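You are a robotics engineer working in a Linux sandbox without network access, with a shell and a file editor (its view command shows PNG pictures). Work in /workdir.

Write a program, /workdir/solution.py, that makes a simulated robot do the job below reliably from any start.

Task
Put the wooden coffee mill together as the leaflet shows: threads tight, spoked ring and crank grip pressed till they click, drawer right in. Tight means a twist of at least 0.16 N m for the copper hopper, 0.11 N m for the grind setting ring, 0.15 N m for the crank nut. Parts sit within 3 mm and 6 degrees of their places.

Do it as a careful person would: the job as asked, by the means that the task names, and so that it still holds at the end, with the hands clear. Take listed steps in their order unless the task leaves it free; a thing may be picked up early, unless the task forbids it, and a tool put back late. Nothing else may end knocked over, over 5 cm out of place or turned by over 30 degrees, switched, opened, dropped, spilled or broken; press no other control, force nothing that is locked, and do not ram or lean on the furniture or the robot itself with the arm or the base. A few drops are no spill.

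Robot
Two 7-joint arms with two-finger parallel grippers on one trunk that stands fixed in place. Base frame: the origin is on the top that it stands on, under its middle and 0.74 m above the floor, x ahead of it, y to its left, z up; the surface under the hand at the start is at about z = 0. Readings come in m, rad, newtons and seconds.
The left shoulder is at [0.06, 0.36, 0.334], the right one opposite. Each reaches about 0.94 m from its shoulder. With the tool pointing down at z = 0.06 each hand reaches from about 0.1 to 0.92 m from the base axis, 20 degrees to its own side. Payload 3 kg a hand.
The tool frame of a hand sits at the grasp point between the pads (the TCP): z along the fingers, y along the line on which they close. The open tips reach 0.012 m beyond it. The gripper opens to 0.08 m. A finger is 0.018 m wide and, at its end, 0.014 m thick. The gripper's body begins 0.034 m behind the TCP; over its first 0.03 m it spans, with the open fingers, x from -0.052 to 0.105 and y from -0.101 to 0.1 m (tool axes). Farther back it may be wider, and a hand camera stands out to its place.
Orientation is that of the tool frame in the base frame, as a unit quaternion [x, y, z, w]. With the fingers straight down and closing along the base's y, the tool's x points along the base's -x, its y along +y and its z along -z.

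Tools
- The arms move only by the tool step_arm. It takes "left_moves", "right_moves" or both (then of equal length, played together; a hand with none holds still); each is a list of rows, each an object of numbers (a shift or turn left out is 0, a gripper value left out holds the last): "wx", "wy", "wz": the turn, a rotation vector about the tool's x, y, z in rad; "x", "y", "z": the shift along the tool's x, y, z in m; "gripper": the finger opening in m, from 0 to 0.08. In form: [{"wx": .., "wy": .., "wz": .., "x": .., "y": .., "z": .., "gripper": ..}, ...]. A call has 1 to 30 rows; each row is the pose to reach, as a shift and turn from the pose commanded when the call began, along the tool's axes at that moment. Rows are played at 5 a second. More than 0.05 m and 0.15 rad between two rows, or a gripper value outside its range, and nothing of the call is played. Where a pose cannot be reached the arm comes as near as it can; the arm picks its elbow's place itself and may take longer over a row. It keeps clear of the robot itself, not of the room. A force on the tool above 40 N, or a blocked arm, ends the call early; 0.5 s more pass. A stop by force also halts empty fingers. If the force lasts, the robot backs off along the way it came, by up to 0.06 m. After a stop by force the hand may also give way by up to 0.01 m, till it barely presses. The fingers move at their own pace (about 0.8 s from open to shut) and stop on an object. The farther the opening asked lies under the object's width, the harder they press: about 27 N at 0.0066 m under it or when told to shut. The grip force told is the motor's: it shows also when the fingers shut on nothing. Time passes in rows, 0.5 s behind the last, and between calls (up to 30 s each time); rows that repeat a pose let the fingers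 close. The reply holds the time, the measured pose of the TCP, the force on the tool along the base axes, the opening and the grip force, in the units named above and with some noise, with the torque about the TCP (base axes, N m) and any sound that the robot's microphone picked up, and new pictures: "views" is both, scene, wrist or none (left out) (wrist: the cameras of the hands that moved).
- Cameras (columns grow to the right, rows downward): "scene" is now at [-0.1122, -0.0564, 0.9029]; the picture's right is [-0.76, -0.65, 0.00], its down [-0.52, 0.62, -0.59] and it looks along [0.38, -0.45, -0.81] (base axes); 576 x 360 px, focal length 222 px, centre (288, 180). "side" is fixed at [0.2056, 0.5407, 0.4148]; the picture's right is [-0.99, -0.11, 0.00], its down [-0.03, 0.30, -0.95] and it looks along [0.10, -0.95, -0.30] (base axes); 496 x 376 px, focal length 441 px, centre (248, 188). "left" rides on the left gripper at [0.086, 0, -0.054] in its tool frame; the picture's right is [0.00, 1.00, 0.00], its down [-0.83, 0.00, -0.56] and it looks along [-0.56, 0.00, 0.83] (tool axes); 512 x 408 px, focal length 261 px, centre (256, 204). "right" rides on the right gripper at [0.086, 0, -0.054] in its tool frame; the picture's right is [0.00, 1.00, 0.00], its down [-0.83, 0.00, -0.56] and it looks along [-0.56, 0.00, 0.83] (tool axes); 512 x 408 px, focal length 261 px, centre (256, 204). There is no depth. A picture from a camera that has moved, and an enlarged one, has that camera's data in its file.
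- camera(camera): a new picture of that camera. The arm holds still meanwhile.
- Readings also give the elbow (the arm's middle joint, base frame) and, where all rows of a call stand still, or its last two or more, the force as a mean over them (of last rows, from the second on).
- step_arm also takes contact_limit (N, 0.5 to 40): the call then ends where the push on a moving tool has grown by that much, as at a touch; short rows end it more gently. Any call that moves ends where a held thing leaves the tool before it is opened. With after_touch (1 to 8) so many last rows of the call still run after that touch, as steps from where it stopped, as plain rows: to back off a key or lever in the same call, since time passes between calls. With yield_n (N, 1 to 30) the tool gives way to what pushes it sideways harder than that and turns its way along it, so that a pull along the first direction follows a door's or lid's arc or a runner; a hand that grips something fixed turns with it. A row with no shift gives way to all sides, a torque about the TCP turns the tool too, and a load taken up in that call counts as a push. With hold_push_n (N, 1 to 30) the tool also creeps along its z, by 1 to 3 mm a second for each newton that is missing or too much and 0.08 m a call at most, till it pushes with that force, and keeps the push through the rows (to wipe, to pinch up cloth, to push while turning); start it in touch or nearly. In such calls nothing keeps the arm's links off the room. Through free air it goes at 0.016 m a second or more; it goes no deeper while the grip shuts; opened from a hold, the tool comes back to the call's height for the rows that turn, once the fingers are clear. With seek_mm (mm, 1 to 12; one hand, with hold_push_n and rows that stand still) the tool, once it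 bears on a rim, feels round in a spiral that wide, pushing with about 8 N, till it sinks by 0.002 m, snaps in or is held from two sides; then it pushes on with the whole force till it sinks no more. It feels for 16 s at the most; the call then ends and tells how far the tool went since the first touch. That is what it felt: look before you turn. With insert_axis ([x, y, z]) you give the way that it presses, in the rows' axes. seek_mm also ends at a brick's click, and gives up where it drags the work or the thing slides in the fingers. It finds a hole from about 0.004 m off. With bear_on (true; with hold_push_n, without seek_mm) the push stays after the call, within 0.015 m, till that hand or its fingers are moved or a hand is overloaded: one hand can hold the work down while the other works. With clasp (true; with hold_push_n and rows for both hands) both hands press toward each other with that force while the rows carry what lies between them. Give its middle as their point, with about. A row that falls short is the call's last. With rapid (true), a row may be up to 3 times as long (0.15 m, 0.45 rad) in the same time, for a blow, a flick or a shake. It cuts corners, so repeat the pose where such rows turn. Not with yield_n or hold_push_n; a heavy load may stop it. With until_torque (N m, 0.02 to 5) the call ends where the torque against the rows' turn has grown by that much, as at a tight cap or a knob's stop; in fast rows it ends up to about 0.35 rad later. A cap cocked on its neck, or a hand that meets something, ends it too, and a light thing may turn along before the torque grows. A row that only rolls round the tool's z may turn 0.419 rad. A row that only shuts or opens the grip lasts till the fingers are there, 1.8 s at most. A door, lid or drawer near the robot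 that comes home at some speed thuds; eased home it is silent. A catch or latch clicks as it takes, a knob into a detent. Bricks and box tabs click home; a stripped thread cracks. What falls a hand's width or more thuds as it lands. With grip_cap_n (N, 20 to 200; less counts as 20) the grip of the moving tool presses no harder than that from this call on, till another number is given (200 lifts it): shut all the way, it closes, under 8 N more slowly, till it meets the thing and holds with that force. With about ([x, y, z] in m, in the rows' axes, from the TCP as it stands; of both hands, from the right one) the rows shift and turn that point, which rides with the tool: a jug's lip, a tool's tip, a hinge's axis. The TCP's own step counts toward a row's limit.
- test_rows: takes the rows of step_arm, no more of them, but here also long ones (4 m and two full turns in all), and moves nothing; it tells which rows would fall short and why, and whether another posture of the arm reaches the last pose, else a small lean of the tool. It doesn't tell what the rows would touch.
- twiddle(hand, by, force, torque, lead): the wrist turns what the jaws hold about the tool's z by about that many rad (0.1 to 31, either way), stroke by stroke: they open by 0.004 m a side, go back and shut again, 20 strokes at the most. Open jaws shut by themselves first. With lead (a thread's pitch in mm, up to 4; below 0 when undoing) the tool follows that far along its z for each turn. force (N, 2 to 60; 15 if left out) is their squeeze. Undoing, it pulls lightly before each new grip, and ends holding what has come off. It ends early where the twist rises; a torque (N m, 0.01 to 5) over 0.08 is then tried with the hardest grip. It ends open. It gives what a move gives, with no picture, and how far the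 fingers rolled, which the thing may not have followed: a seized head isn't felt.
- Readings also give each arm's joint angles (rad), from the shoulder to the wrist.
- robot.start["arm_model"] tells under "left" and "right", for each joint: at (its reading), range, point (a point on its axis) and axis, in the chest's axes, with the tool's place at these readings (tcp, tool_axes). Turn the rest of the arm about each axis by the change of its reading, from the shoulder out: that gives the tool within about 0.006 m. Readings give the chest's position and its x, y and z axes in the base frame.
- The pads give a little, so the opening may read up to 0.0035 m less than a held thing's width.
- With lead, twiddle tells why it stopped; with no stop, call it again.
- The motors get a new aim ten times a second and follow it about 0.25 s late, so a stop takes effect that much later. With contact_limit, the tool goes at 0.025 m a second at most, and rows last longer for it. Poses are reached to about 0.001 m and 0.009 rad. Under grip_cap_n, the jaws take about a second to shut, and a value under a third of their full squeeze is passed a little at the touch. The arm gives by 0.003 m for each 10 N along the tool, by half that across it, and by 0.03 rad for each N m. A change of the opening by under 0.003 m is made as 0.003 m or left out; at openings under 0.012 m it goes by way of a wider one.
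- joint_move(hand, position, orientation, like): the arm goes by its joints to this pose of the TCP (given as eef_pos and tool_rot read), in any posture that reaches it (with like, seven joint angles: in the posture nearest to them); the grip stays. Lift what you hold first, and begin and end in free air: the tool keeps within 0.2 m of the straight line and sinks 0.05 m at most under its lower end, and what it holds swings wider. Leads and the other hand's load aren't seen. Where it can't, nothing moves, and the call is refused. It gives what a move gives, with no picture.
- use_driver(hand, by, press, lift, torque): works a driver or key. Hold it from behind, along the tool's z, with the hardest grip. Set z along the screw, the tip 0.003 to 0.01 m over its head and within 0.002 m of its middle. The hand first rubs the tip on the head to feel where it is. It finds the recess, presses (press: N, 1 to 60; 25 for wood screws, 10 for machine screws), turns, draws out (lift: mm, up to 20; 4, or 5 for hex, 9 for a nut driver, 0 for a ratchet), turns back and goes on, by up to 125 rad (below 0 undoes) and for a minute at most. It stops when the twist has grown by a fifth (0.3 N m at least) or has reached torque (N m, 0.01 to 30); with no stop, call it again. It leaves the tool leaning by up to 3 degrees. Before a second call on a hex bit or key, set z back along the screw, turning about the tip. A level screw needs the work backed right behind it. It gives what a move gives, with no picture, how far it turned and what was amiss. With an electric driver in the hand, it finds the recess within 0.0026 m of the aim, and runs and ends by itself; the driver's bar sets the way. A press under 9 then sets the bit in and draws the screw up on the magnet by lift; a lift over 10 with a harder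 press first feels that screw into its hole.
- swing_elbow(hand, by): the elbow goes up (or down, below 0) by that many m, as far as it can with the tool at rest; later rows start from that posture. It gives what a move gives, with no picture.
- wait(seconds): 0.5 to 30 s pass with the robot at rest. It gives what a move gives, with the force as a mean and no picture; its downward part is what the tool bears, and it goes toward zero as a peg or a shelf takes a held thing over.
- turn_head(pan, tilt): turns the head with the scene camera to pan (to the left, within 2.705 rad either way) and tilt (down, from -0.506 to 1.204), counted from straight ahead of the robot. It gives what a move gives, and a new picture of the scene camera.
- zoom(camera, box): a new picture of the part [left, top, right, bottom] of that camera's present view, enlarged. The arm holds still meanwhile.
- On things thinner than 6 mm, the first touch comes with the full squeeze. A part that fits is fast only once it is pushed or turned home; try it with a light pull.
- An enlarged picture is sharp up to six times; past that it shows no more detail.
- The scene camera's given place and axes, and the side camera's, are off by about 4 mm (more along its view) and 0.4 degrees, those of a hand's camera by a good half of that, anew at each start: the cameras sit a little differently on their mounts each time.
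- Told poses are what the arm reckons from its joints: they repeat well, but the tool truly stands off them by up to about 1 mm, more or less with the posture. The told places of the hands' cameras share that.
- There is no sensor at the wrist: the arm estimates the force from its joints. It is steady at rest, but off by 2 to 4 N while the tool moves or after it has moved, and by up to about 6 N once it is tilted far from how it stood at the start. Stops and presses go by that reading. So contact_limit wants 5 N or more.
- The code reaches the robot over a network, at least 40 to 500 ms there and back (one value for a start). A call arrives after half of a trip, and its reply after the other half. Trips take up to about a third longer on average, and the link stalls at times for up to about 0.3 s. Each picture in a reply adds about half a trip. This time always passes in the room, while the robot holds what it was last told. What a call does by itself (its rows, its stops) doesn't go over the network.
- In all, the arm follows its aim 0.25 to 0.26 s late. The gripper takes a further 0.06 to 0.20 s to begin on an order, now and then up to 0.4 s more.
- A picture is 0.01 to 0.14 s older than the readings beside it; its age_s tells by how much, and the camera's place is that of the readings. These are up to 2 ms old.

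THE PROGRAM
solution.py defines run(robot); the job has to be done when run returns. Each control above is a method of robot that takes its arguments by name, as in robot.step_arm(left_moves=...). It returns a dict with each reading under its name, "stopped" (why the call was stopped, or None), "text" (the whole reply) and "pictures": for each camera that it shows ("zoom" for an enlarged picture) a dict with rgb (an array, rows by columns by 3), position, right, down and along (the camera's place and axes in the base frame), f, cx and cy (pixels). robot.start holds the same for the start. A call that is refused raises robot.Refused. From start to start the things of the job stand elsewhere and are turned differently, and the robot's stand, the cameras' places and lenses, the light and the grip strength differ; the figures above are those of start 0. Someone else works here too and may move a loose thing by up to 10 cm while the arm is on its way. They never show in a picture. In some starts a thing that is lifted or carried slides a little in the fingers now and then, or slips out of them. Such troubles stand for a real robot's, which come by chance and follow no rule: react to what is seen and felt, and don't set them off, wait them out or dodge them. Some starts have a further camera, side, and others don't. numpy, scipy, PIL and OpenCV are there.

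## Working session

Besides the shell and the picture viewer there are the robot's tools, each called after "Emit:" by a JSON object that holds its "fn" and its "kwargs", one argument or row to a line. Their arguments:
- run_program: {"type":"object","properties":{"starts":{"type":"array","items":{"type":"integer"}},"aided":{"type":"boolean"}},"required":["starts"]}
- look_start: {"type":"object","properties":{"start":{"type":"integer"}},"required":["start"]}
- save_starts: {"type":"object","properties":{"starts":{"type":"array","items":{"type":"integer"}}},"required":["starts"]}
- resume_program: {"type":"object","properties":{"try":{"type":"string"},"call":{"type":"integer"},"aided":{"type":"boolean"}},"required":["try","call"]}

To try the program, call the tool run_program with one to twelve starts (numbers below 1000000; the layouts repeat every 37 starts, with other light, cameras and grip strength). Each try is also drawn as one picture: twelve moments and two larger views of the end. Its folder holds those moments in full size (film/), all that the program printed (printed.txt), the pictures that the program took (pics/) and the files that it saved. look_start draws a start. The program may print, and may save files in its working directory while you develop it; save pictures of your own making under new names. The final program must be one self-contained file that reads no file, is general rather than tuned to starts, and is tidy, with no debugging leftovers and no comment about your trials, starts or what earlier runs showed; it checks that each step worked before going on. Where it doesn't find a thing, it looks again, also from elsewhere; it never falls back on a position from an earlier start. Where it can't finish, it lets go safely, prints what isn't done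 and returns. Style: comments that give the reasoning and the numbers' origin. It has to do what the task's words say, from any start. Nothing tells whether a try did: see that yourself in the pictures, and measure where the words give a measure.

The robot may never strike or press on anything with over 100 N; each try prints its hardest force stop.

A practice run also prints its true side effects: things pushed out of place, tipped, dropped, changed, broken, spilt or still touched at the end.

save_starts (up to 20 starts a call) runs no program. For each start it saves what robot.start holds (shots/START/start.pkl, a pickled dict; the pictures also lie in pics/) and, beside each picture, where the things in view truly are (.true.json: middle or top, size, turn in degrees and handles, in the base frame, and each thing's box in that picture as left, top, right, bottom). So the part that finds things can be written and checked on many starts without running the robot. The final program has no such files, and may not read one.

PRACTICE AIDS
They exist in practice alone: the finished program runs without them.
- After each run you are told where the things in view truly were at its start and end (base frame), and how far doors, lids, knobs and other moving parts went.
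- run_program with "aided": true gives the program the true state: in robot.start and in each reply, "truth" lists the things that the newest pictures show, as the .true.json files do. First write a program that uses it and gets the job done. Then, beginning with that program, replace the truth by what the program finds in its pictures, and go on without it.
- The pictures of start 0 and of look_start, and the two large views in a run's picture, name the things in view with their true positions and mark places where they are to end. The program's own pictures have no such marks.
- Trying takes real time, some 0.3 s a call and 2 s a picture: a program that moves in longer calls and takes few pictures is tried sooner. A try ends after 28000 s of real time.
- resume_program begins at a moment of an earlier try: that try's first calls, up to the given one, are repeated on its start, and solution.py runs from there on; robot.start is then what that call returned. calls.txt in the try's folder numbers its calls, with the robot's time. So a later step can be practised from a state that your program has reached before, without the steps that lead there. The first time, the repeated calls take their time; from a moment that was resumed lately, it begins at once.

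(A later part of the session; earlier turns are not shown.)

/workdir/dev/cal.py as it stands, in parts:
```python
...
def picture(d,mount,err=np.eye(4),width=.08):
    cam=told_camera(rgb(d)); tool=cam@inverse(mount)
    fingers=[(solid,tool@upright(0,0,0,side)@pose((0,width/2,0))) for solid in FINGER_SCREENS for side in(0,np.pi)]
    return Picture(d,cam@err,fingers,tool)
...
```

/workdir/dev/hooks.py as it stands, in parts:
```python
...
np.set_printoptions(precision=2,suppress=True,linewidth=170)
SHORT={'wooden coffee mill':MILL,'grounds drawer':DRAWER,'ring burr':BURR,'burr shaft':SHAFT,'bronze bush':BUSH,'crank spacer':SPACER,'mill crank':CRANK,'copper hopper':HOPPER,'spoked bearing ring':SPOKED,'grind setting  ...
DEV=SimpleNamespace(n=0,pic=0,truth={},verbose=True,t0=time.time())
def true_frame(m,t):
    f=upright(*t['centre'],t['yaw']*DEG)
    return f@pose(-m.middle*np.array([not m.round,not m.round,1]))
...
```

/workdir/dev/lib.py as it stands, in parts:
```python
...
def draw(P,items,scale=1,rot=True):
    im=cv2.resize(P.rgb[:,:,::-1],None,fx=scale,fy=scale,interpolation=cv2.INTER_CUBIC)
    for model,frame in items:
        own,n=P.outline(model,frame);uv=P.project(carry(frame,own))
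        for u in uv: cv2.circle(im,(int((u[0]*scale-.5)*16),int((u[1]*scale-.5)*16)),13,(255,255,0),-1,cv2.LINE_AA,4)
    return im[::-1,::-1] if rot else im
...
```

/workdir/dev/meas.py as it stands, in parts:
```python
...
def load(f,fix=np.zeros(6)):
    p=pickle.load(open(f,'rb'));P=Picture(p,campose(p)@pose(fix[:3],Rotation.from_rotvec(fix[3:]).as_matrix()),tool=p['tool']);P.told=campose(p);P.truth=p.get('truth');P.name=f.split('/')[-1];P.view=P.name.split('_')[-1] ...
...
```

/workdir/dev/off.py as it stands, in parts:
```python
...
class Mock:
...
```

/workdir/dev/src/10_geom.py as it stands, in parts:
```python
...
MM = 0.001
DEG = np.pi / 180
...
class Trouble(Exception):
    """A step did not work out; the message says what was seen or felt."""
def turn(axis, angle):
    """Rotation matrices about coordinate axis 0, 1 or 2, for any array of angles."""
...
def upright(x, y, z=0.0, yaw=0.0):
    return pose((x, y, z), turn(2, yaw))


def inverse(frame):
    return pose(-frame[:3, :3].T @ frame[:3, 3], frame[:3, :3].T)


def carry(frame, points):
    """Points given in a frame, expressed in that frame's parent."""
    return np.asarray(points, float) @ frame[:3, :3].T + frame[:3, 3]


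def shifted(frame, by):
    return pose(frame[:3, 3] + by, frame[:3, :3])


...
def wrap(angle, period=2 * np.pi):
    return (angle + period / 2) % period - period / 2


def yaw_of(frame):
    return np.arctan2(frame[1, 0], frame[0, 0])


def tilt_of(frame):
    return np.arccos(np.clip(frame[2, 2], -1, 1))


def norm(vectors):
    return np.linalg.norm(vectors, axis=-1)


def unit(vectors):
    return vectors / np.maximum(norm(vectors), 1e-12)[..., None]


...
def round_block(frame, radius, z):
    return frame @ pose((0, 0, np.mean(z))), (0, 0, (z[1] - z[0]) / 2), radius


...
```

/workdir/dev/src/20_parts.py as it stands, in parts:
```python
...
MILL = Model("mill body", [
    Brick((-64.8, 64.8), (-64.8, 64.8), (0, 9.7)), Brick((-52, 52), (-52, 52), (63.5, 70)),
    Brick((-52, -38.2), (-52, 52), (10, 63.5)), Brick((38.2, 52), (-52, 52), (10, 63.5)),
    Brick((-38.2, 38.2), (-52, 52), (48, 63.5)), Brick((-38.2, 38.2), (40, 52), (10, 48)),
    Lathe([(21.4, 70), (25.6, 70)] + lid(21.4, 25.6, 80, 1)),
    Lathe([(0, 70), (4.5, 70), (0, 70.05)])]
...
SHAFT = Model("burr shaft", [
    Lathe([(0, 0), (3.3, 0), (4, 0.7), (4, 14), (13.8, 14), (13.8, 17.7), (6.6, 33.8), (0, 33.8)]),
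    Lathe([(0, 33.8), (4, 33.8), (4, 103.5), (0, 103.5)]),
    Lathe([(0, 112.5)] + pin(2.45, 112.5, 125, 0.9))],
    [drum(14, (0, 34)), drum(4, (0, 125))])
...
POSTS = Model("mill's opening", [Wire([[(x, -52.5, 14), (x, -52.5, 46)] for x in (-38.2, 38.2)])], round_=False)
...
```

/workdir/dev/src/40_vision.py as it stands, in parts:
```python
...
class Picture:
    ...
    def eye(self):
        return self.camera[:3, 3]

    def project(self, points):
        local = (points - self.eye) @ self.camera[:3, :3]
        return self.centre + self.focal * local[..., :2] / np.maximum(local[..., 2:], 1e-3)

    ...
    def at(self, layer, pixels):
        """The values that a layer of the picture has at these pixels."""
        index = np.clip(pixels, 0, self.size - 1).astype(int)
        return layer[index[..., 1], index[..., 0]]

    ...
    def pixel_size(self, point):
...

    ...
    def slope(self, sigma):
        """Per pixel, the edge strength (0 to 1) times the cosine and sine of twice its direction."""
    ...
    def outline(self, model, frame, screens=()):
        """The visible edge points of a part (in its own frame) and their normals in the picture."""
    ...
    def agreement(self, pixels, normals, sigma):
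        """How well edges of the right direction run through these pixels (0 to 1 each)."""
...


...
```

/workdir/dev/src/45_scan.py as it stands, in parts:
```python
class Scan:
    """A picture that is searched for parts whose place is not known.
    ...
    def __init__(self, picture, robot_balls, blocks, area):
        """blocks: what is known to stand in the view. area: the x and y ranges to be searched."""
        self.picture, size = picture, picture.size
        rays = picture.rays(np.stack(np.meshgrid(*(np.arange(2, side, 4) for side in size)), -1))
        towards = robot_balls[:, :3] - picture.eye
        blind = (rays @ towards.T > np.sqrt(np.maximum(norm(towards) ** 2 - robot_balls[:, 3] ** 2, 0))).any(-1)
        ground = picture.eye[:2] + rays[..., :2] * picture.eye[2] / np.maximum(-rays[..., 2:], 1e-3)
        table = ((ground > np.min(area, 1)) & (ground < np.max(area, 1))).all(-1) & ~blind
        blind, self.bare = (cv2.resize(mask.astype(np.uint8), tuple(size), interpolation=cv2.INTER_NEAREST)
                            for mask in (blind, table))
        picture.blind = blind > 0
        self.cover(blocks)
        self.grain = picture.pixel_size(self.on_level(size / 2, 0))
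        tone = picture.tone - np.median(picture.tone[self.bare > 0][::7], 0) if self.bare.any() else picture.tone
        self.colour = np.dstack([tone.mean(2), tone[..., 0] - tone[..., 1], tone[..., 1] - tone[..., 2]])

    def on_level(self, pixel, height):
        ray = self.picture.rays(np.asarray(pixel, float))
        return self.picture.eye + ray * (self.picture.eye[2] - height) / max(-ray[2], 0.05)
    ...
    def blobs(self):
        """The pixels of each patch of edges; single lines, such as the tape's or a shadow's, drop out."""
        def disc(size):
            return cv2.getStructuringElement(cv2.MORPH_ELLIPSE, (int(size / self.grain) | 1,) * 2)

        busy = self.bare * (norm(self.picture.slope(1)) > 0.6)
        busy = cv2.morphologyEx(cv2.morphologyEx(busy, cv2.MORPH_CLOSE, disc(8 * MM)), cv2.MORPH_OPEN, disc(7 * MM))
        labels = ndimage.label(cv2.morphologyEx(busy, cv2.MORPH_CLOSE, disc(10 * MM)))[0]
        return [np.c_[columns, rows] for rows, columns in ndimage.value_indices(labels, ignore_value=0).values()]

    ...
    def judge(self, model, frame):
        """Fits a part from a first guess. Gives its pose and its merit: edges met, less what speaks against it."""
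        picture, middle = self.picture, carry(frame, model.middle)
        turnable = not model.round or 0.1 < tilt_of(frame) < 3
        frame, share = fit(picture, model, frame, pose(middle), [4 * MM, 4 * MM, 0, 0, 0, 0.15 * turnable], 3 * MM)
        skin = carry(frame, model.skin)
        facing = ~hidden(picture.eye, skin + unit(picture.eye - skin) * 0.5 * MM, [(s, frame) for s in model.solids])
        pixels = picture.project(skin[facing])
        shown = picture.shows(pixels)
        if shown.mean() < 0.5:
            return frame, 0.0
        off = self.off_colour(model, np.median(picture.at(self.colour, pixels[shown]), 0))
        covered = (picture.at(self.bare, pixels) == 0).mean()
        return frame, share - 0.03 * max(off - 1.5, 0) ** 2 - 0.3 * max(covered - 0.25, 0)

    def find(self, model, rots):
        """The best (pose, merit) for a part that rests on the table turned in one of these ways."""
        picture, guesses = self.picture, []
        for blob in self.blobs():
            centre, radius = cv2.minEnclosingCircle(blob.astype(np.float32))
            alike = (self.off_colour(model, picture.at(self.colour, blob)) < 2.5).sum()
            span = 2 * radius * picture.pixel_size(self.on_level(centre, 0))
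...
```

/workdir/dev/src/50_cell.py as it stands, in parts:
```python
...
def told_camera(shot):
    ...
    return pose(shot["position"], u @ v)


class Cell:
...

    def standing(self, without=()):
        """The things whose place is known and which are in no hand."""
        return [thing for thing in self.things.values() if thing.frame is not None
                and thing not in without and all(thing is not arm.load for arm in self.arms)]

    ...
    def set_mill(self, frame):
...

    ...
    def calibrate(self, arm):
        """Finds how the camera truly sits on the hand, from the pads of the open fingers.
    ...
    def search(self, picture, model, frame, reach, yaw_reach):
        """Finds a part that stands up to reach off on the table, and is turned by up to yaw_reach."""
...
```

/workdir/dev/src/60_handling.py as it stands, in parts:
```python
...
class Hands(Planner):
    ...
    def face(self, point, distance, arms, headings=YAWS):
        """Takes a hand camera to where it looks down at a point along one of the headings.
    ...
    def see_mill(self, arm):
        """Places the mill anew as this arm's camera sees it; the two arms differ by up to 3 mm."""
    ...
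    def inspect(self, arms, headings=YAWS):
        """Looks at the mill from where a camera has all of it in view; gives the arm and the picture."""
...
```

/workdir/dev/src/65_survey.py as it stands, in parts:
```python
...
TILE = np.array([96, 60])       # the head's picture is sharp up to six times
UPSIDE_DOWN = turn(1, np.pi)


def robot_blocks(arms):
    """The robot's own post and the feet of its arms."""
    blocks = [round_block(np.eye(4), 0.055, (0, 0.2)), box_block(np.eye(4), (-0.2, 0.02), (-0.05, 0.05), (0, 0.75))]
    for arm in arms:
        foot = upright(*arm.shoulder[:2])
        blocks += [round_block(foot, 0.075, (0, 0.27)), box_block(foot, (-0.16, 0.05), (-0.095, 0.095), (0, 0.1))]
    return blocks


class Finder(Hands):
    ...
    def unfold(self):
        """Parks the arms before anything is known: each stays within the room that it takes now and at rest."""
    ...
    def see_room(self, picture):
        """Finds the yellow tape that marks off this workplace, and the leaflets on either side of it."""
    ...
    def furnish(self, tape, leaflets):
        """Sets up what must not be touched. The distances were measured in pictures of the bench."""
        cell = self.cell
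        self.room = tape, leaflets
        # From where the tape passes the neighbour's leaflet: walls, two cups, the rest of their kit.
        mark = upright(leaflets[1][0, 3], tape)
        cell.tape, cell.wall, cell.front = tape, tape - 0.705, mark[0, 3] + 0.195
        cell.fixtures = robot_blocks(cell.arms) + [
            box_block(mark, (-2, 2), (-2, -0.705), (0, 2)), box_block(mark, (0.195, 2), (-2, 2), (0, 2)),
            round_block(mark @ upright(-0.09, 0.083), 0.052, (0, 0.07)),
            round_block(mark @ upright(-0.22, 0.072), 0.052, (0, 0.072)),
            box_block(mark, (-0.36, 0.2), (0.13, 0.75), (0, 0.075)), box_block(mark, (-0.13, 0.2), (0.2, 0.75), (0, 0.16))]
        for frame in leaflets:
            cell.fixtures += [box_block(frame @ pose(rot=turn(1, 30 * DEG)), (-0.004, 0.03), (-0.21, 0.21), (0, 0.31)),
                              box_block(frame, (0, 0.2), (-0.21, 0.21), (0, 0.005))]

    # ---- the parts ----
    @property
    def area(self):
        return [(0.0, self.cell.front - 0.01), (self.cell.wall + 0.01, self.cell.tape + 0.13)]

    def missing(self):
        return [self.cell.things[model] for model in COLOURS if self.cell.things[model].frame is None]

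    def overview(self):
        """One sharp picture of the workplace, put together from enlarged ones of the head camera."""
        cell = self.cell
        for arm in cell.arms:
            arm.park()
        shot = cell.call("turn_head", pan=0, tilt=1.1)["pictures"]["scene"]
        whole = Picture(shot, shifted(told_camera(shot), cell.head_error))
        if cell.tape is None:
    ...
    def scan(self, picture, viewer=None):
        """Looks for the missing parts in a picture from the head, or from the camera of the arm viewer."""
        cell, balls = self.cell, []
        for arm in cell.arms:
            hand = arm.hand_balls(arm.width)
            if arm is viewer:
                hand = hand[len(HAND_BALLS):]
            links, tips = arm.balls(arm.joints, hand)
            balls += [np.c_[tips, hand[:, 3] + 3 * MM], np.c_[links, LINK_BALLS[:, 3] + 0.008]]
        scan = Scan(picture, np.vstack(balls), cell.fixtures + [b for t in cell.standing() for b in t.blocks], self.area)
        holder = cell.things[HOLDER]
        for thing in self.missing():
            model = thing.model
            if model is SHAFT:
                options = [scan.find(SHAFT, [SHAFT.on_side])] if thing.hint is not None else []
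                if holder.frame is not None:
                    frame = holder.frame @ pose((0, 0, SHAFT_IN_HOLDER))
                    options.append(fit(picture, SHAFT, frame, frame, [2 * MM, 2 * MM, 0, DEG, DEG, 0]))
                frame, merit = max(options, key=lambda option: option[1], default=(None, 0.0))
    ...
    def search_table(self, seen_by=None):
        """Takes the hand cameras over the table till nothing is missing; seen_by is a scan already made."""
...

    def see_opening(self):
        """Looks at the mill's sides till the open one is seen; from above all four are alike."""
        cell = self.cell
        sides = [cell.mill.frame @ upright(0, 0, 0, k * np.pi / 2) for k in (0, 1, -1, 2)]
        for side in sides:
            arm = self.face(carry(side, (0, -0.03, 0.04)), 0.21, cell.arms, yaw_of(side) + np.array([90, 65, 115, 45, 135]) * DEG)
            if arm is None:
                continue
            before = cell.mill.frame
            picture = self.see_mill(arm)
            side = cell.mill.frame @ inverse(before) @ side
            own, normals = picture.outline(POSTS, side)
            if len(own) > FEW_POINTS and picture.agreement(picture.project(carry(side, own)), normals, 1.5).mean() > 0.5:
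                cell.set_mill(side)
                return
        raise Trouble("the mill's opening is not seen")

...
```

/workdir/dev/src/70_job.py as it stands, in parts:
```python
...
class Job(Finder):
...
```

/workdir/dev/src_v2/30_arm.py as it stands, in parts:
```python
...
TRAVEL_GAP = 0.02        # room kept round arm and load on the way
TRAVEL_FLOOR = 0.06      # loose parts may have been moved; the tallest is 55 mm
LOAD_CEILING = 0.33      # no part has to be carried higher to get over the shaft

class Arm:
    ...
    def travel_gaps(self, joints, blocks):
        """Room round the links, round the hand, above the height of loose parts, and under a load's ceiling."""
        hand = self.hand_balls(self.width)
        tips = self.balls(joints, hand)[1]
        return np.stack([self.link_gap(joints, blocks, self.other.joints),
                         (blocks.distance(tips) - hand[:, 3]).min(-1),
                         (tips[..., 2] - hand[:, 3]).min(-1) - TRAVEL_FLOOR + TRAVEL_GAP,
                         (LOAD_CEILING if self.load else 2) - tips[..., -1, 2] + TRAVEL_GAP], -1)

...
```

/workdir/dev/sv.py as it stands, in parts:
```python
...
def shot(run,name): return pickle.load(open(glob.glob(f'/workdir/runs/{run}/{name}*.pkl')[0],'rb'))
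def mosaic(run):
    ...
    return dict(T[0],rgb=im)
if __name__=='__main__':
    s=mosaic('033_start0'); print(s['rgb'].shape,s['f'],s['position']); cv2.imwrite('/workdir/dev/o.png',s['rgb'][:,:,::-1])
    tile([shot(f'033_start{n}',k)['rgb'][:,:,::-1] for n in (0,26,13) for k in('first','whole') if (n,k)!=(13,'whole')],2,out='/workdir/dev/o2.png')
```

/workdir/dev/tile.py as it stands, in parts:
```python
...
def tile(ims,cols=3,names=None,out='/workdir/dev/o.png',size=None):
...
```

```bash
cd /workdir; python3 - <<'EOF'
p='dev/src/65_survey.py'; s=open(p).read()
a=s.index('    def see_opening(self):')
s=s[:a]+'''    def open_sides(self, picture, quarters):
        """Of these quarter turns of the mill, those that a picture leaves possible for its opening."""
        unseen = []
        for quarter in quarters:
            frame = self.cell.mill.frame @ upright(0, 0, 0, quarter * np.pi / 2)
            own, normals = picture.outline(POSTS, frame)
            if len(own) < 20 or unit(carry(inverse(frame), picture.eye) - POSTS.middle)[1] > -0.25:
                unseen.append(quarter)
            elif picture.agreement(picture.project(carry(frame, own)), normals, 1.5).mean() > 0.5:
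                return [quarter]
        return unseen

    def see_opening(self):
        """Looks at the mill's sides till the open one is known; from above all four are alike."""
        cell = self.cell
        ahead = yaw_of(cell.mill.frame) + np.pi / 2
        quarters = sorted(range(4), key=lambda quarter: -np.cos(ahead + quarter * np.pi / 2))
        for quarter in list(quarters):
            if quarter in quarters and len(quarters) > 1:
                headings = ahead + np.array([0, -25, 25, -45, 45]) * DEG + quarter * np.pi / 2
                arm = self.face(cell.mill.middle, 0.21, cell.arms, headings)
                if arm:
                    quarters = self.open_sides(self.see_mill(arm), quarters)
        if len(quarters) != 1:
            raise Trouble("the mill's opening is not seen")
        cell.set_mill(cell.mill.frame @ upright(0, 0, 0, quarters[0] * np.pi / 2))

    def survey(self):
        cell = self.cell
        self.unfold()
        scan = self.scan(self.overview())
        for arm in cell.arms:
            cell.calibrate(arm)
        if cell.mill.frame is not None:
            # The head's camera is off by up to a centimetre at the table; a hand's tells by how much.
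            by_head = cell.mill.frame
            self.inspect(cell.arms)
            cell.head_error = (cell.mill.frame - by_head)[:3, 3] * (1, 1, 0)
            for thing in cell.standing([cell.mill]):
                thing.frame = shifted(thing.frame, cell.head_error)
            self.furnish(cell.tape + cell.head_error[1], [shifted(frame, cell.head_error) for frame in self.leaflets])
        self.search_table(scan)
        self.see_opening()
'''
s=s.replace("        self.room = tape, leaflets\n","        self.leaflets = leaflets\n")
s=s.replace("UPSIDE_DOWN = turn(1, np.pi)\n","UPSIDE_DOWN = turn(1, np.pi)\nSHAFT_IN_HOLDER = 3.5 * MM\n")
open(p,'w').write(s)
p='dev/src/30_arm.py'; s=open(p).read()
s=s.replace("TRAVEL_FLOOR = 0.06      # loose parts may have been moved; the tallest is 55 mm\n","")
s=s.replace("- TRAVEL_FLOOR + TRAVEL_GAP","- self.cell.floor + TRAVEL_GAP")
open(p,'w').write(s)
p='dev/src/50_cell.py'; s=open(p).read()
s=s.replace('''    def standing(self, without=()):''','''    @property
    def floor(self):
        """The height that a travelling hand keeps: over the hopper, wherever that is, or over a shaft not yet found."""
        shaft = self.things[SHAFT]
        return 0.135 if shaft.frame is None and shaft.hint is None else 0.06

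    def standing(self, without=()):''')
open(p,'w').write(s)
EOF
cat > dev/svt.py <<'EOF'
# offline test of the survey on the saved survey pictures
import off
from off import *
from sv import shot,mosaic
off.fit=off._fit
def true_poses(n):
    return pickle.load(open(f'/workdir/runs/033_start{n}/truth.pkl','rb'))
def report(c,T,tag):
    out=[];E=[]
    for name,t in T.items():
        m=SHORT.get(name)
        if m is None or m=='leaflet': continue
        th=c.things[m]
        if th.frame is None: out.append('MISSING %s %s'%(m.name,np.round(t['centre'][:2],2))); continue
        e=(th.middle-t['centre'])[:2]*1e3; E.append((m,e,th,t))
    med=np.median([e for _,e,_,_ in E],0) if E else 0
    for m,e,th,t in E:
        dy=wrap(yaw_of(th.frame)-t['yaw']*DEG,np.pi/2 if m is MILL else 2*np.pi)/DEG if not m.round else 0
        if norm(e-med)>4.5 or abs(dy)>4 or abs(tilt_of(th.frame)/DEG-t['tilt'])>6: out.append('OFF %s %s yaw %.0f tilt %.0f/%d'%(m.name,(e-med).round(1),dy,tilt_of(th.frame)/DEG,t['tilt']))
    print(tag,'shift',np.round(med,1),out)
_find=Scan.find; MER=[]
def find(s,m,rots):
    t=time.time(); f,mer=_find(s,m,rots); MER.append('%s %.2f'%(m.name.split()[-1][:5],mer)+(' %.0fs'%(time.time()-t) if time.time()-t>2 else '')); return f,mer
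Scan.find=find
def fresh(n):
    r=Mock(n); c=Cell(r); r.cell=c; return c,Job(c)
def surveyed(n,show=True):
    c,j=fresh(n); run=f'033_start{n}'; T=true_poses(n)
    w=shot(run,'whole'); c.reply=dict(c.reply,**w['reply']); j.see_room(Picture(w,told_camera(w)))
    s=mosaic(run); P=Picture(s,told_camera(s)); t0=time.time(); MER.clear(); sc=j.scan(P)
    if show: print(n,'%.0fs'%(time.time()-t0),' '.join(MER)); report(c,T,'   ')
    return c,j,P,sc,T
if __name__=='__main__':
    ims=[]
    for n in map(int,sys.argv[1:]):
        c,j,P,sc,T=surveyed(n)
        im=draw(P,[(t.model,t.frame) for t in c.standing()],1,False).copy(); im[sc.bare==0]//=2
        for b in sc.blobs(): im[b[:,1],b[:,0]]=(0,0,255)
        ims.append(cv2.resize(im,(900,600),interpolation=cv2.INTER_AREA))
        for f in sorted(glob.glob(f'/workdir/runs/033_start{n}/hand*.pkl')):
            s=pickle.load(open(f,'rb')); c.reply=dict(c.reply,**s['reply']); a=getattr(c,'left' if 'left' in f else 'right')
            keep={t:t.frame for t in c.things.values()}; 
            if c.mill.frame is not None:
                H=Picture(s,told_camera(s)); c.mill.frame=true_frame(MILL,T['wooden coffee mill'])
                for Q in (H,):
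                    sc_=[]
                    for q in range(4):
                        fr=c.search(Q,MILL,c.mill.frame,.012,.05)[0] if q==0 else fr
                        frame=fr@upright(0,0,0,q*np.pi/2); own,nn=Q.outline(POSTS,frame); fac=unit(carry(inverse(frame),Q.eye)-POSTS.middle)[1]
                        if len(own)>=20 and fac<-.25: sc_.append('q%d %.2f(%.2f)'%(q,Q.agreement(Q.project(carry(frame,own)),nn,1.5).mean(),fac))
                    print('     posts',os.path.basename(f),sc_)
            for t,fr in keep.items(): t.frame=fr
    tile(ims[:4],2,out='/workdir/dev/o.png')
EOF
cd dev; time python3 svt.py 0 23 26 20 1 2>&1 | tail -40
```

```text
0 35s body 0.38 6s holde 0.94 9s drawe 0.38 9s hoppe 0.89 ring 0.66 crank 0.54 3s burr 0.91 ring 0.00 grip 0.77 2s nut -2.54 bush 0.86 space 0.46
    shift [-1.1 -3.2] ['MISSING mill body [ 0.43 -0.31]', 'MISSING drawer [ 0.18 -0.48]', 'MISSING crank spacer [ 0.27 -0.29]', 'MISSING crank [ 0.2  -0.23]', 'MISSING spoked ring [ 0.42 -0.13]', 'MISSING grind setting ring [ 0.34 -0.2 ]', 'MISSING crank nut [ 0.58 -0.05]', 'OFF crank grip [ 162.  -183.6] yaw 0 tilt 0/84']
23 33s body 0.00 9s holde 0.93 5s drawe 0.00 5s hoppe -0.25 ring 0.50 crank 0.00 burr 0.35 ring 0.00 grip 0.67 3s nut 0.15 bush 0.90 4s space 0.37
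    shift [-3.1  4.6] ['MISSING mill body [ 0.42 -0.18]', 'MISSING drawer [ 0.25 -0.48]', 'MISSING ring burr [ 0.25 -0.18]', 'MISSING crank spacer [ 0.22 -0.08]', 'MISSING crank [ 0.1  -0.09]', 'MISSING copper hopper [ 0.46 -0.05]', 'MISSING spoked ring [0.39 0.08]', 'MISSING grind setting ring [ 0.28 -0.04]', 'MISSING crank nut [0.21 0.16]', 'MISSING crank grip [0.2  0.05]']
26 12s body 0.00 holde 0.00 drawe 0.00 hoppe 0.00 ring 0.47 crank 0.31 4s burr 0.87 ring 0.00 grip 0.55 nut 0.00 bush 0.00 space 0.42
    shift [-0.3 -3.4] ['MISSING mill body [ 0.36 -0.11]', 'MISSING drawer [ 0.16 -0.18]', 'MISSING burr shaft [ 0.36 -0.28]', 'MISSING bronze bush [ 0.28 -0.26]', 'MISSING crank spacer [ 0.42 -0.  ]', 'MISSING crank [0.08 0.08]', 'MISSING copper hopper [0.31 0.11]', 'MISSING spoked ring [0.44 0.15]', 'MISSING grind setting ring [0.34 0.03]', 'MISSING crank nut [ 0.21 -0.06]', 'MISSING crank grip [0.16 0.15]', 'MISSING shaft holder [ 0.35 -0.32]']
20 14s body 0.26 5s holde 0.92 drawe 0.00 hoppe -0.21 ring 0.00 crank 0.00 burr 0.42 ring 0.00 grip 0.63 nut 0.00 bush 0.88 space 0.18
    shift [0.8 2.6] ['MISSING mill body [ 0.4  -0.22]', 'MISSING drawer [ 0.23 -0.49]', 'MISSING ring burr [ 0.08 -0.14]', 'MISSING crank spacer [ 0.41 -0.05]', 'MISSING crank [ 0.23 -0.08]', 'MISSING copper hopper [ 0.24 -0.2 ]', 'MISSING spoked ring [0.48 0.05]', 'MISSING grind setting ring [ 0.35 -0.09]', 'MISSING crank nut [0.41 0.02]', 'MISSING crank grip [ 0.25 -0.01]']
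1 18s body 0.11 7s holde 0.44 2s drawe 0.73 3s hoppe 0.00 ring 0.00 crank 0.00 burr 0.21 ring 0.00 grip 0.51 nut 0.00 bush 0.37 space 0.00
    shift [ 6.5 -0.3] ['MISSING mill body [ 0.41 -0.11]', 'MISSING ring burr [0.16 0.09]', 'MISSING burr shaft [ 0.42 -0.28]', 'MISSING bronze bush [ 0.31 -0.27]', 'MISSING crank spacer [0.36 0.14]', 'MISSING crank [ 0.25 -0.07]', 'MISSING copper hopper [ 0.27 -0.17]', 'MISSING spoked ring [0.55 0.12]', 'MISSING grind setting ring [0.39 0.06]', 'MISSING crank nut [ 0.4  -0.01]', 'MISSING crank grip [0.3  0.03]', 'MISSING shaft holder [ 0.42 -0.32]']
real	2m9.322s
user	1m40.576s
sys	0m24.118s
```

View /workdir/dev/o.png

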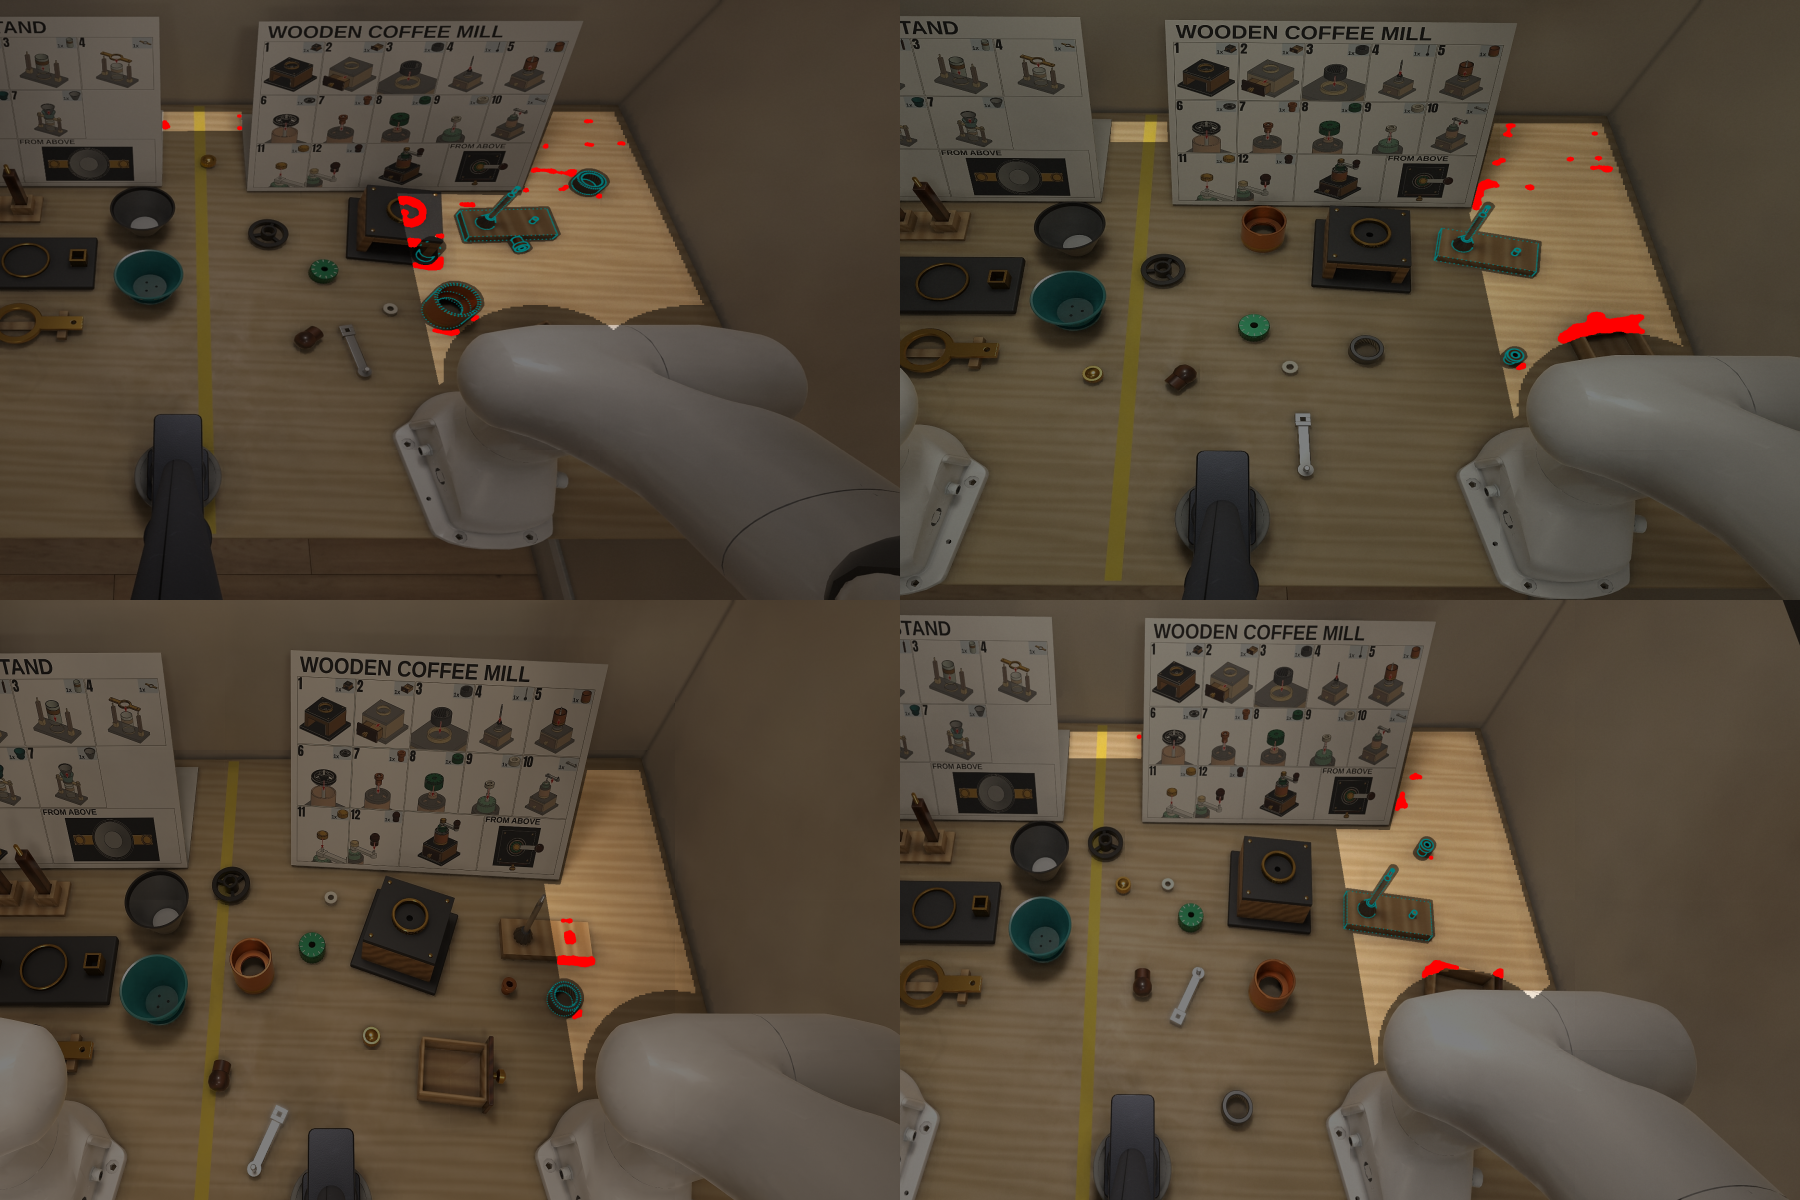

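```bash
cd /workdir; python3 - <<'EOF'
p='dev/src/65_survey.py'; s=open(p).read()
s=s.replace('''        scan = Scan(picture, np.vstack(balls), cell.fixtures + [b for t in cell.standing() for b in t.blocks], self.area)
''','''        low = [(frame, half, radius) for frame, half, radius in cell.fixtures if half[2] < 0.2]
        scan = Scan(picture, np.vstack(balls), low + [b for thing in cell.standing() for b in thing.blocks], self.area)
''').replace("LINK_BALLS[:, 3] + 0.008]]","LINK_BALLS[:, 3]]]").replace("round_block(np.eye(4), 0.055, (0, 0.2))","round_block(np.eye(4), 0.05, (0, 0.2))")
open(p,'w').write(s)
EOF
cat > dev/t.py <<'EOF'
from svt import *
Scan.find=lambda *a:(None,0)
ims=[]
for n in (1,24,26,20):
    c,j,P,sc,T=surveyed(n,False)
    im=P.rgb[:,:,::-1].copy(); im[sc.bare==0]//=2
    for b in sc.blobs(): im[b[:,1],b[:,0]]=(0,0,255)
    ims.append(cv2.resize(im,(800,540),interpolation=cv2.INTER_AREA))
tile(ims,2,out='/workdir/dev/o.png')
EOF
cd dev; python3 t.py
```

```text
(no output)
```

View /workdir/dev/o.png

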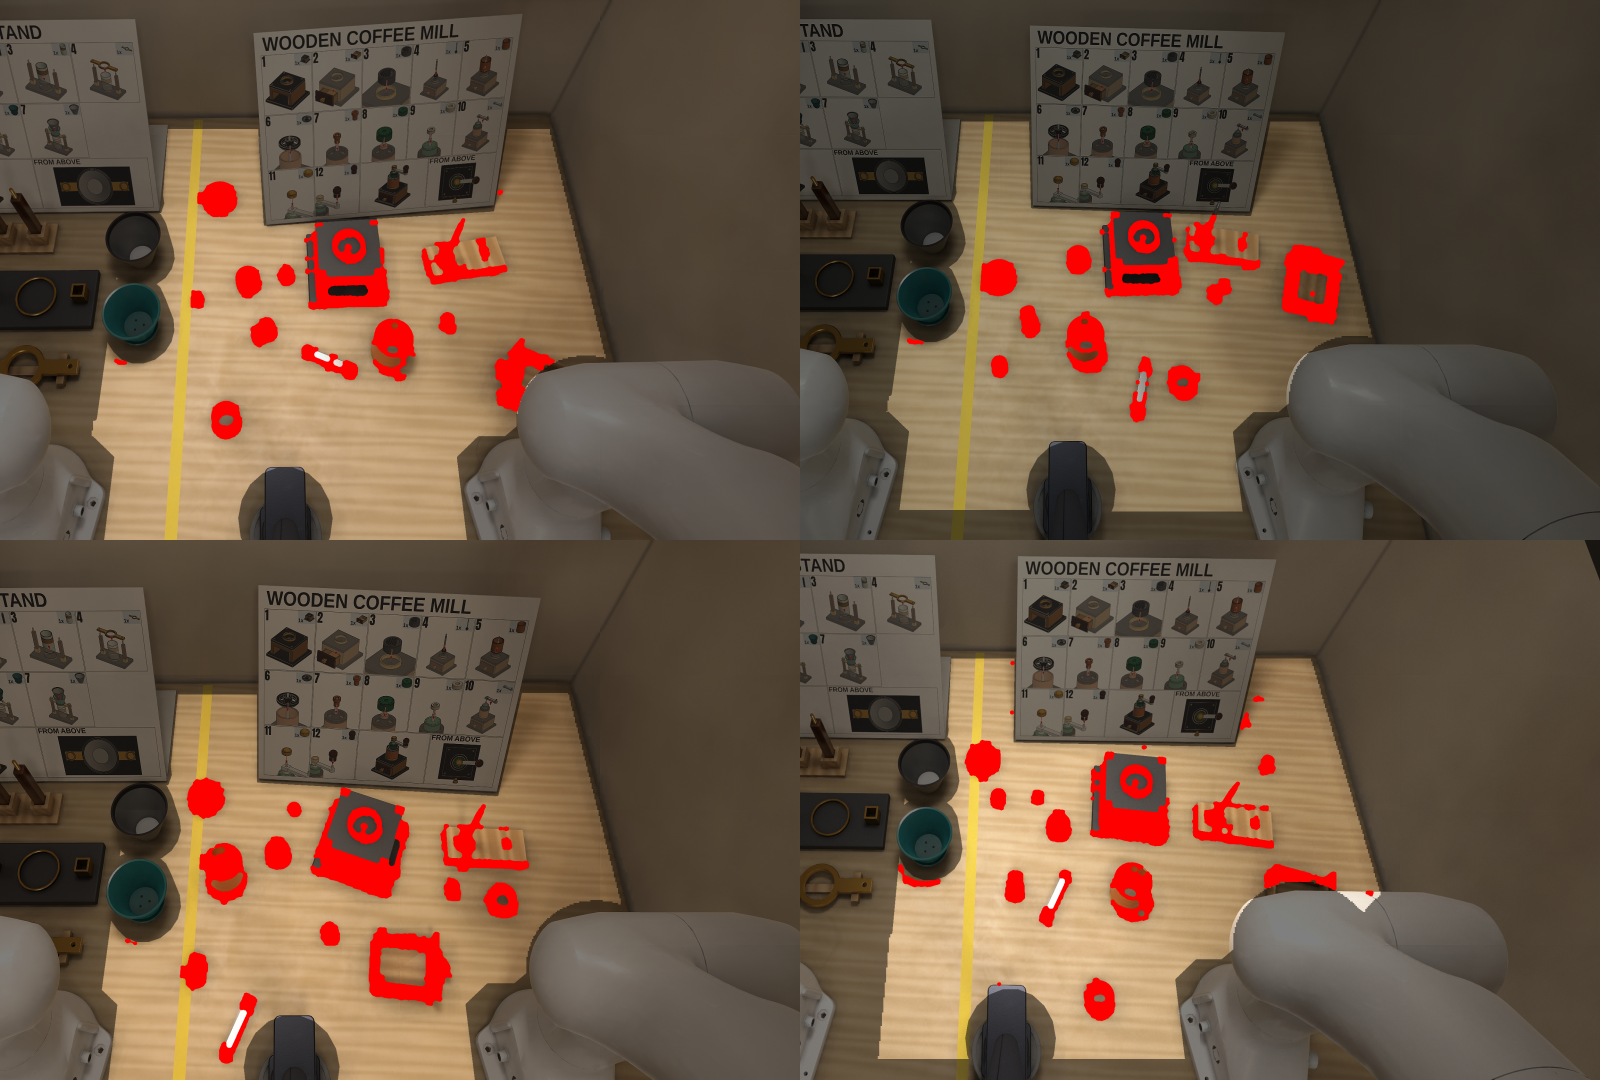

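```bash
cd /workdir; python3 - <<'EOF'
p='dev/src/45_scan.py'; s=open(p).read()
s=s.replace('''        self.colour = np.dstack([tone.mean(2), tone[..., 0] - tone[..., 1], tone[..., 1] - tone[..., 2]])
''','''        self.colour = np.dstack([tone.mean(2), tone[..., 0] - tone[..., 1], tone[..., 1] - tone[..., 2]])
        # Not table: sharp edges, and what is greyer than wood even in shade.
        self.busy = (norm(picture.slope(1)) > 0.6) | (self.colour[..., 2] < -0.12)
''').replace('''        busy = self.bare * (norm(self.picture.slope(1)) > 0.6)
        busy = cv2.morphologyEx(cv2.morphologyEx(busy, cv2.MORPH_CLOSE, disc(8 * MM)), cv2.MORPH_OPEN, disc(7 * MM))
        labels = ndimage.label(cv2.morphologyEx(busy, cv2.MORPH_CLOSE, disc(10 * MM)))[0]
''','''        busy = self.bare * self.busy
        for change, size in ((cv2.MORPH_CLOSE, 8 * MM), (cv2.MORPH_OPEN, 7 * MM), (cv2.MORPH_CLOSE, 10 * MM)):
            busy = cv2.morphologyEx(busy, change, disc(size))
        labels = ndimage.label(busy)[0]
''').replace('''        covered = (picture.at(self.bare, pixels) == 0).mean()
        return frame, share - 0.03 * max(off - 1.5, 0) ** 2 - 0.3 * max(covered - 0.25, 0)
''','''        covered = (picture.at(self.bare, pixels) == 0).mean()
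        # A small shape finds edges anywhere on a larger thing; a true part has table round it.
        hull = cv2.convexHull(pixels.astype(np.float32))[:, 0]
        around = np.linspace(hull, np.roll(hull, 1, 0), 5).reshape(-1, 2)
        around += unit(around - hull.mean(0)) * 8 * MM / picture.pixel_size(middle)
        crowded = picture.at(self.bare * self.busy, around).mean()
        return frame, (share - 0.03 * max(off - 1.5, 0) ** 2 - 0.3 * max(covered - 0.25, 0)
                       - 0.5 * max(crowded - 0.2, 0))
''')
open(p,'w').write(s)
EOF
cd dev; time python3 svt.py 0 23 26 20 1 16 22 24 36 2>&1 | tail -60
```

```text
Still running in the background as job /tmp/bash_jobs.1000/1a3cb2631bde (pid 7502).
```

```bash
sleep 120; cat /tmp/bash_jobs.1000/1a3cb2631bde/stdout; grep RESULT /tmp/feas/all2.txt; uptime
```

```text
0 64s body 0.88 18s holde 0.85 14s drawe 0.41 11s hoppe 0.87 ring 0.89 crank 0.68 9s burr 0.86 ring 0.86 grip 0.89 6s nut 0.83 bush 0.86 space 0.91
    shift [-0.9 -2.2] ['MISSING drawer [ 0.18 -0.48]']
     posts hand0right.pkl []
     posts hand1right.pkl []
     posts hand2left.pkl ['q3 0.23(-0.45)']
23 57s body 0.92 10s holde 0.94 7s drawe 0.49 9s hoppe 0.84 ring 0.90 crank 0.57 10s burr 0.94 ring 0.87 grip 0.86 9s nut 0.98 bush 0.89 5s space 0.89
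    shift [-2.2  4.9] ['MISSING drawer [ 0.25 -0.48]', 'MISSING crank [ 0.1  -0.09]', 'OFF crank grip [-12.5   6.9] yaw 0 tilt 0/83']
     posts hand1right.pkl ['q1 0.07(-0.25)']
     posts hand2left.pkl ['q0 0.96(-0.64)']
26 46s body 0.72 13s holde 0.86 10s drawe 0.82 6s hoppe 0.80 ring 0.91 4s crank 0.72 6s burr 0.93 ring 0.94 grip 0.88 2s nut 0.96 bush 0.94 space 0.84
    shift [-0.3 -3.4] []
     posts hand1right.pkl ['q0 0.94(-0.29)', 'q1 0.13(-0.42)']
     posts hand2left.pkl ['q3 0.00(-0.53)']
20 79s body 0.74 18s holde 0.87 13s drawe 0.49 14s hoppe 0.87 4s ring 0.90 crank 0.78 9s burr 0.81 ring 0.89 grip 0.87 6s nut 0.98 bush 0.88 4s space 0.89
    shift [4.3 2.6] ['MISSING drawer [ 0.23 -0.49]']
     posts hand1right.pkl []
     posts hand2left.pkl ['q2 0.36(-0.28)', 'q3 0.15(-0.57)']
1 51s body 0.89 15s holde 0.71 8s drawe 0.77 13s hoppe 0.89 ring 0.86 crank 0.77 4s burr 0.84 ring 0.92 grip 0.80 4s nut 0.97 bush 0.91 space 0.86
    shift [2.  3.4] ['MISSING burr shaft [ 0.42 -0.28]', 'OFF drawer [ 3.6 -3. ] yaw -0 tilt 0/0', 'OFF crank grip [-2.  -4.5] yaw 0 tilt 0/84', 'OFF shaft holder [0.8 0.1] yaw 5 tilt 0/0']
     posts hand1right.pkl ['q1 0.03(-0.54)']
     posts hand2left.pkl ['q0 0.88(-0.61)']
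16 59s body 0.97 10s holde 0.90 10s drawe 0.67 8s hoppe 0.88 ring 0.88 crank 0.79 5s burr 0.91 ring 0.91 grip 0.73 7s nut 0.89 bush 0.88 9s space 0.84
    shift [-1.2 -1.8] ['MISSING drawer [ 0.3  -0.35]', 'OFF crank grip [ -27.5 -522.5] yaw 0 tilt 84/84']
     posts hand1right.pkl ['q1 0.06(-0.49)']
     posts hand2left.pkl ['q0 0.96(-0.67)']
22 44s body 0.80 11s holde 0.89 6s drawe 0.86 8s hoppe 0.89 ring 0.89 crank 0.76 8s burr 0.86 ring 0.92 grip 0.95 3s nut 0.96 bush 0.93 space 0.87
    shift [ 2.9 -8.2] []
     posts hand1right.pkl ['q2 0.27(-0.55)']
     posts hand2left.pkl ['q1 0.10(-0.65)']
24 82s body 0.80 17s holde 0.68 9s drawe 0.67 6s hoppe 0.77 2s ring 0.88 crank 0.69 10s burr 0.91 ring 0.94 grip 0.87 14s nut 0.98 bush 0.86 16s space 0.89
    shift [-0.3  7. ] ['MISSING drawer [ 0.36 -0.44]', 'MISSING burr shaft [ 0.44 -0.26]', 'MISSING shaft holder [ 0.43 -0.29]', 'OFF crank [-2.7 -0.4] yaw 180 tilt 0/0', 'OFF crank grip [-10.2  -3.2] yaw 0 tilt 0/84']
     posts hand1right.pkl ['q1 0.06(-0.45)']
     posts hand2left.pkl ['q0 0.91(-0.60)']
36 79s body 0.79 23s holde 0.89 9s drawe 0.77 18s hoppe 0.87 ring 0.85 crank 0.71 10s burr 0.89 ring 0.90 grip 0.83 12s nut 0.95 bush 0.94 2s space 0.87
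    shift [-1.9  0.8] ['OFF crank grip [-14.2   2.2] yaw 0 tilt 0/84']
     posts hand1right.pkl ['q2 0.14(-0.37)', 'q3 0.35(-0.27)']
     posts hand2left.pkl ['q1 0.08(-0.51)']
RESULT 14 ok 55s 301 calls
RESULT 15 ok 35s 313 calls
RESULT 16 FAIL Trouble('no hand can take the bronze bush to its place') 17s
RESULT 17 ok 43s 327 calls
RESULT 19 ok 53s 349 calls
RESULT 20 ok 56s 340 calls
RESULT 21 FAIL Trouble('no hand can take the crank grip to its place') 100s
RESULT 22 ok 29s 322 calls
RESULT 23 ok 78s 333 calls
RESULT 24 ok 40s 295 calls
RESULT 25 ok 48s 301 calls
RESULT 26 ok 44s 344 calls
RESULT 27 ok 25s 304 calls
RESULT 28 ok 36s 319 calls
RESULT 29 ok 82s 318 calls
RESULT 30 FAIL ValueError('matmul: Input operand 1 does not have enough dimensions (has 0, gufunc core with signature (n?,k),(k,m?)->(n?,m?) requires 1)') 42s
RESULT 31 FAIL Trouble('no hand can take the crank grip to its place') 38s
RESULT 32 ok 52s 344 calls
RESULT 33 ok 50s 287 calls
 07:15:36 up  5:43,  0 users,  load average: 1.15, 1.68, 1.40
```

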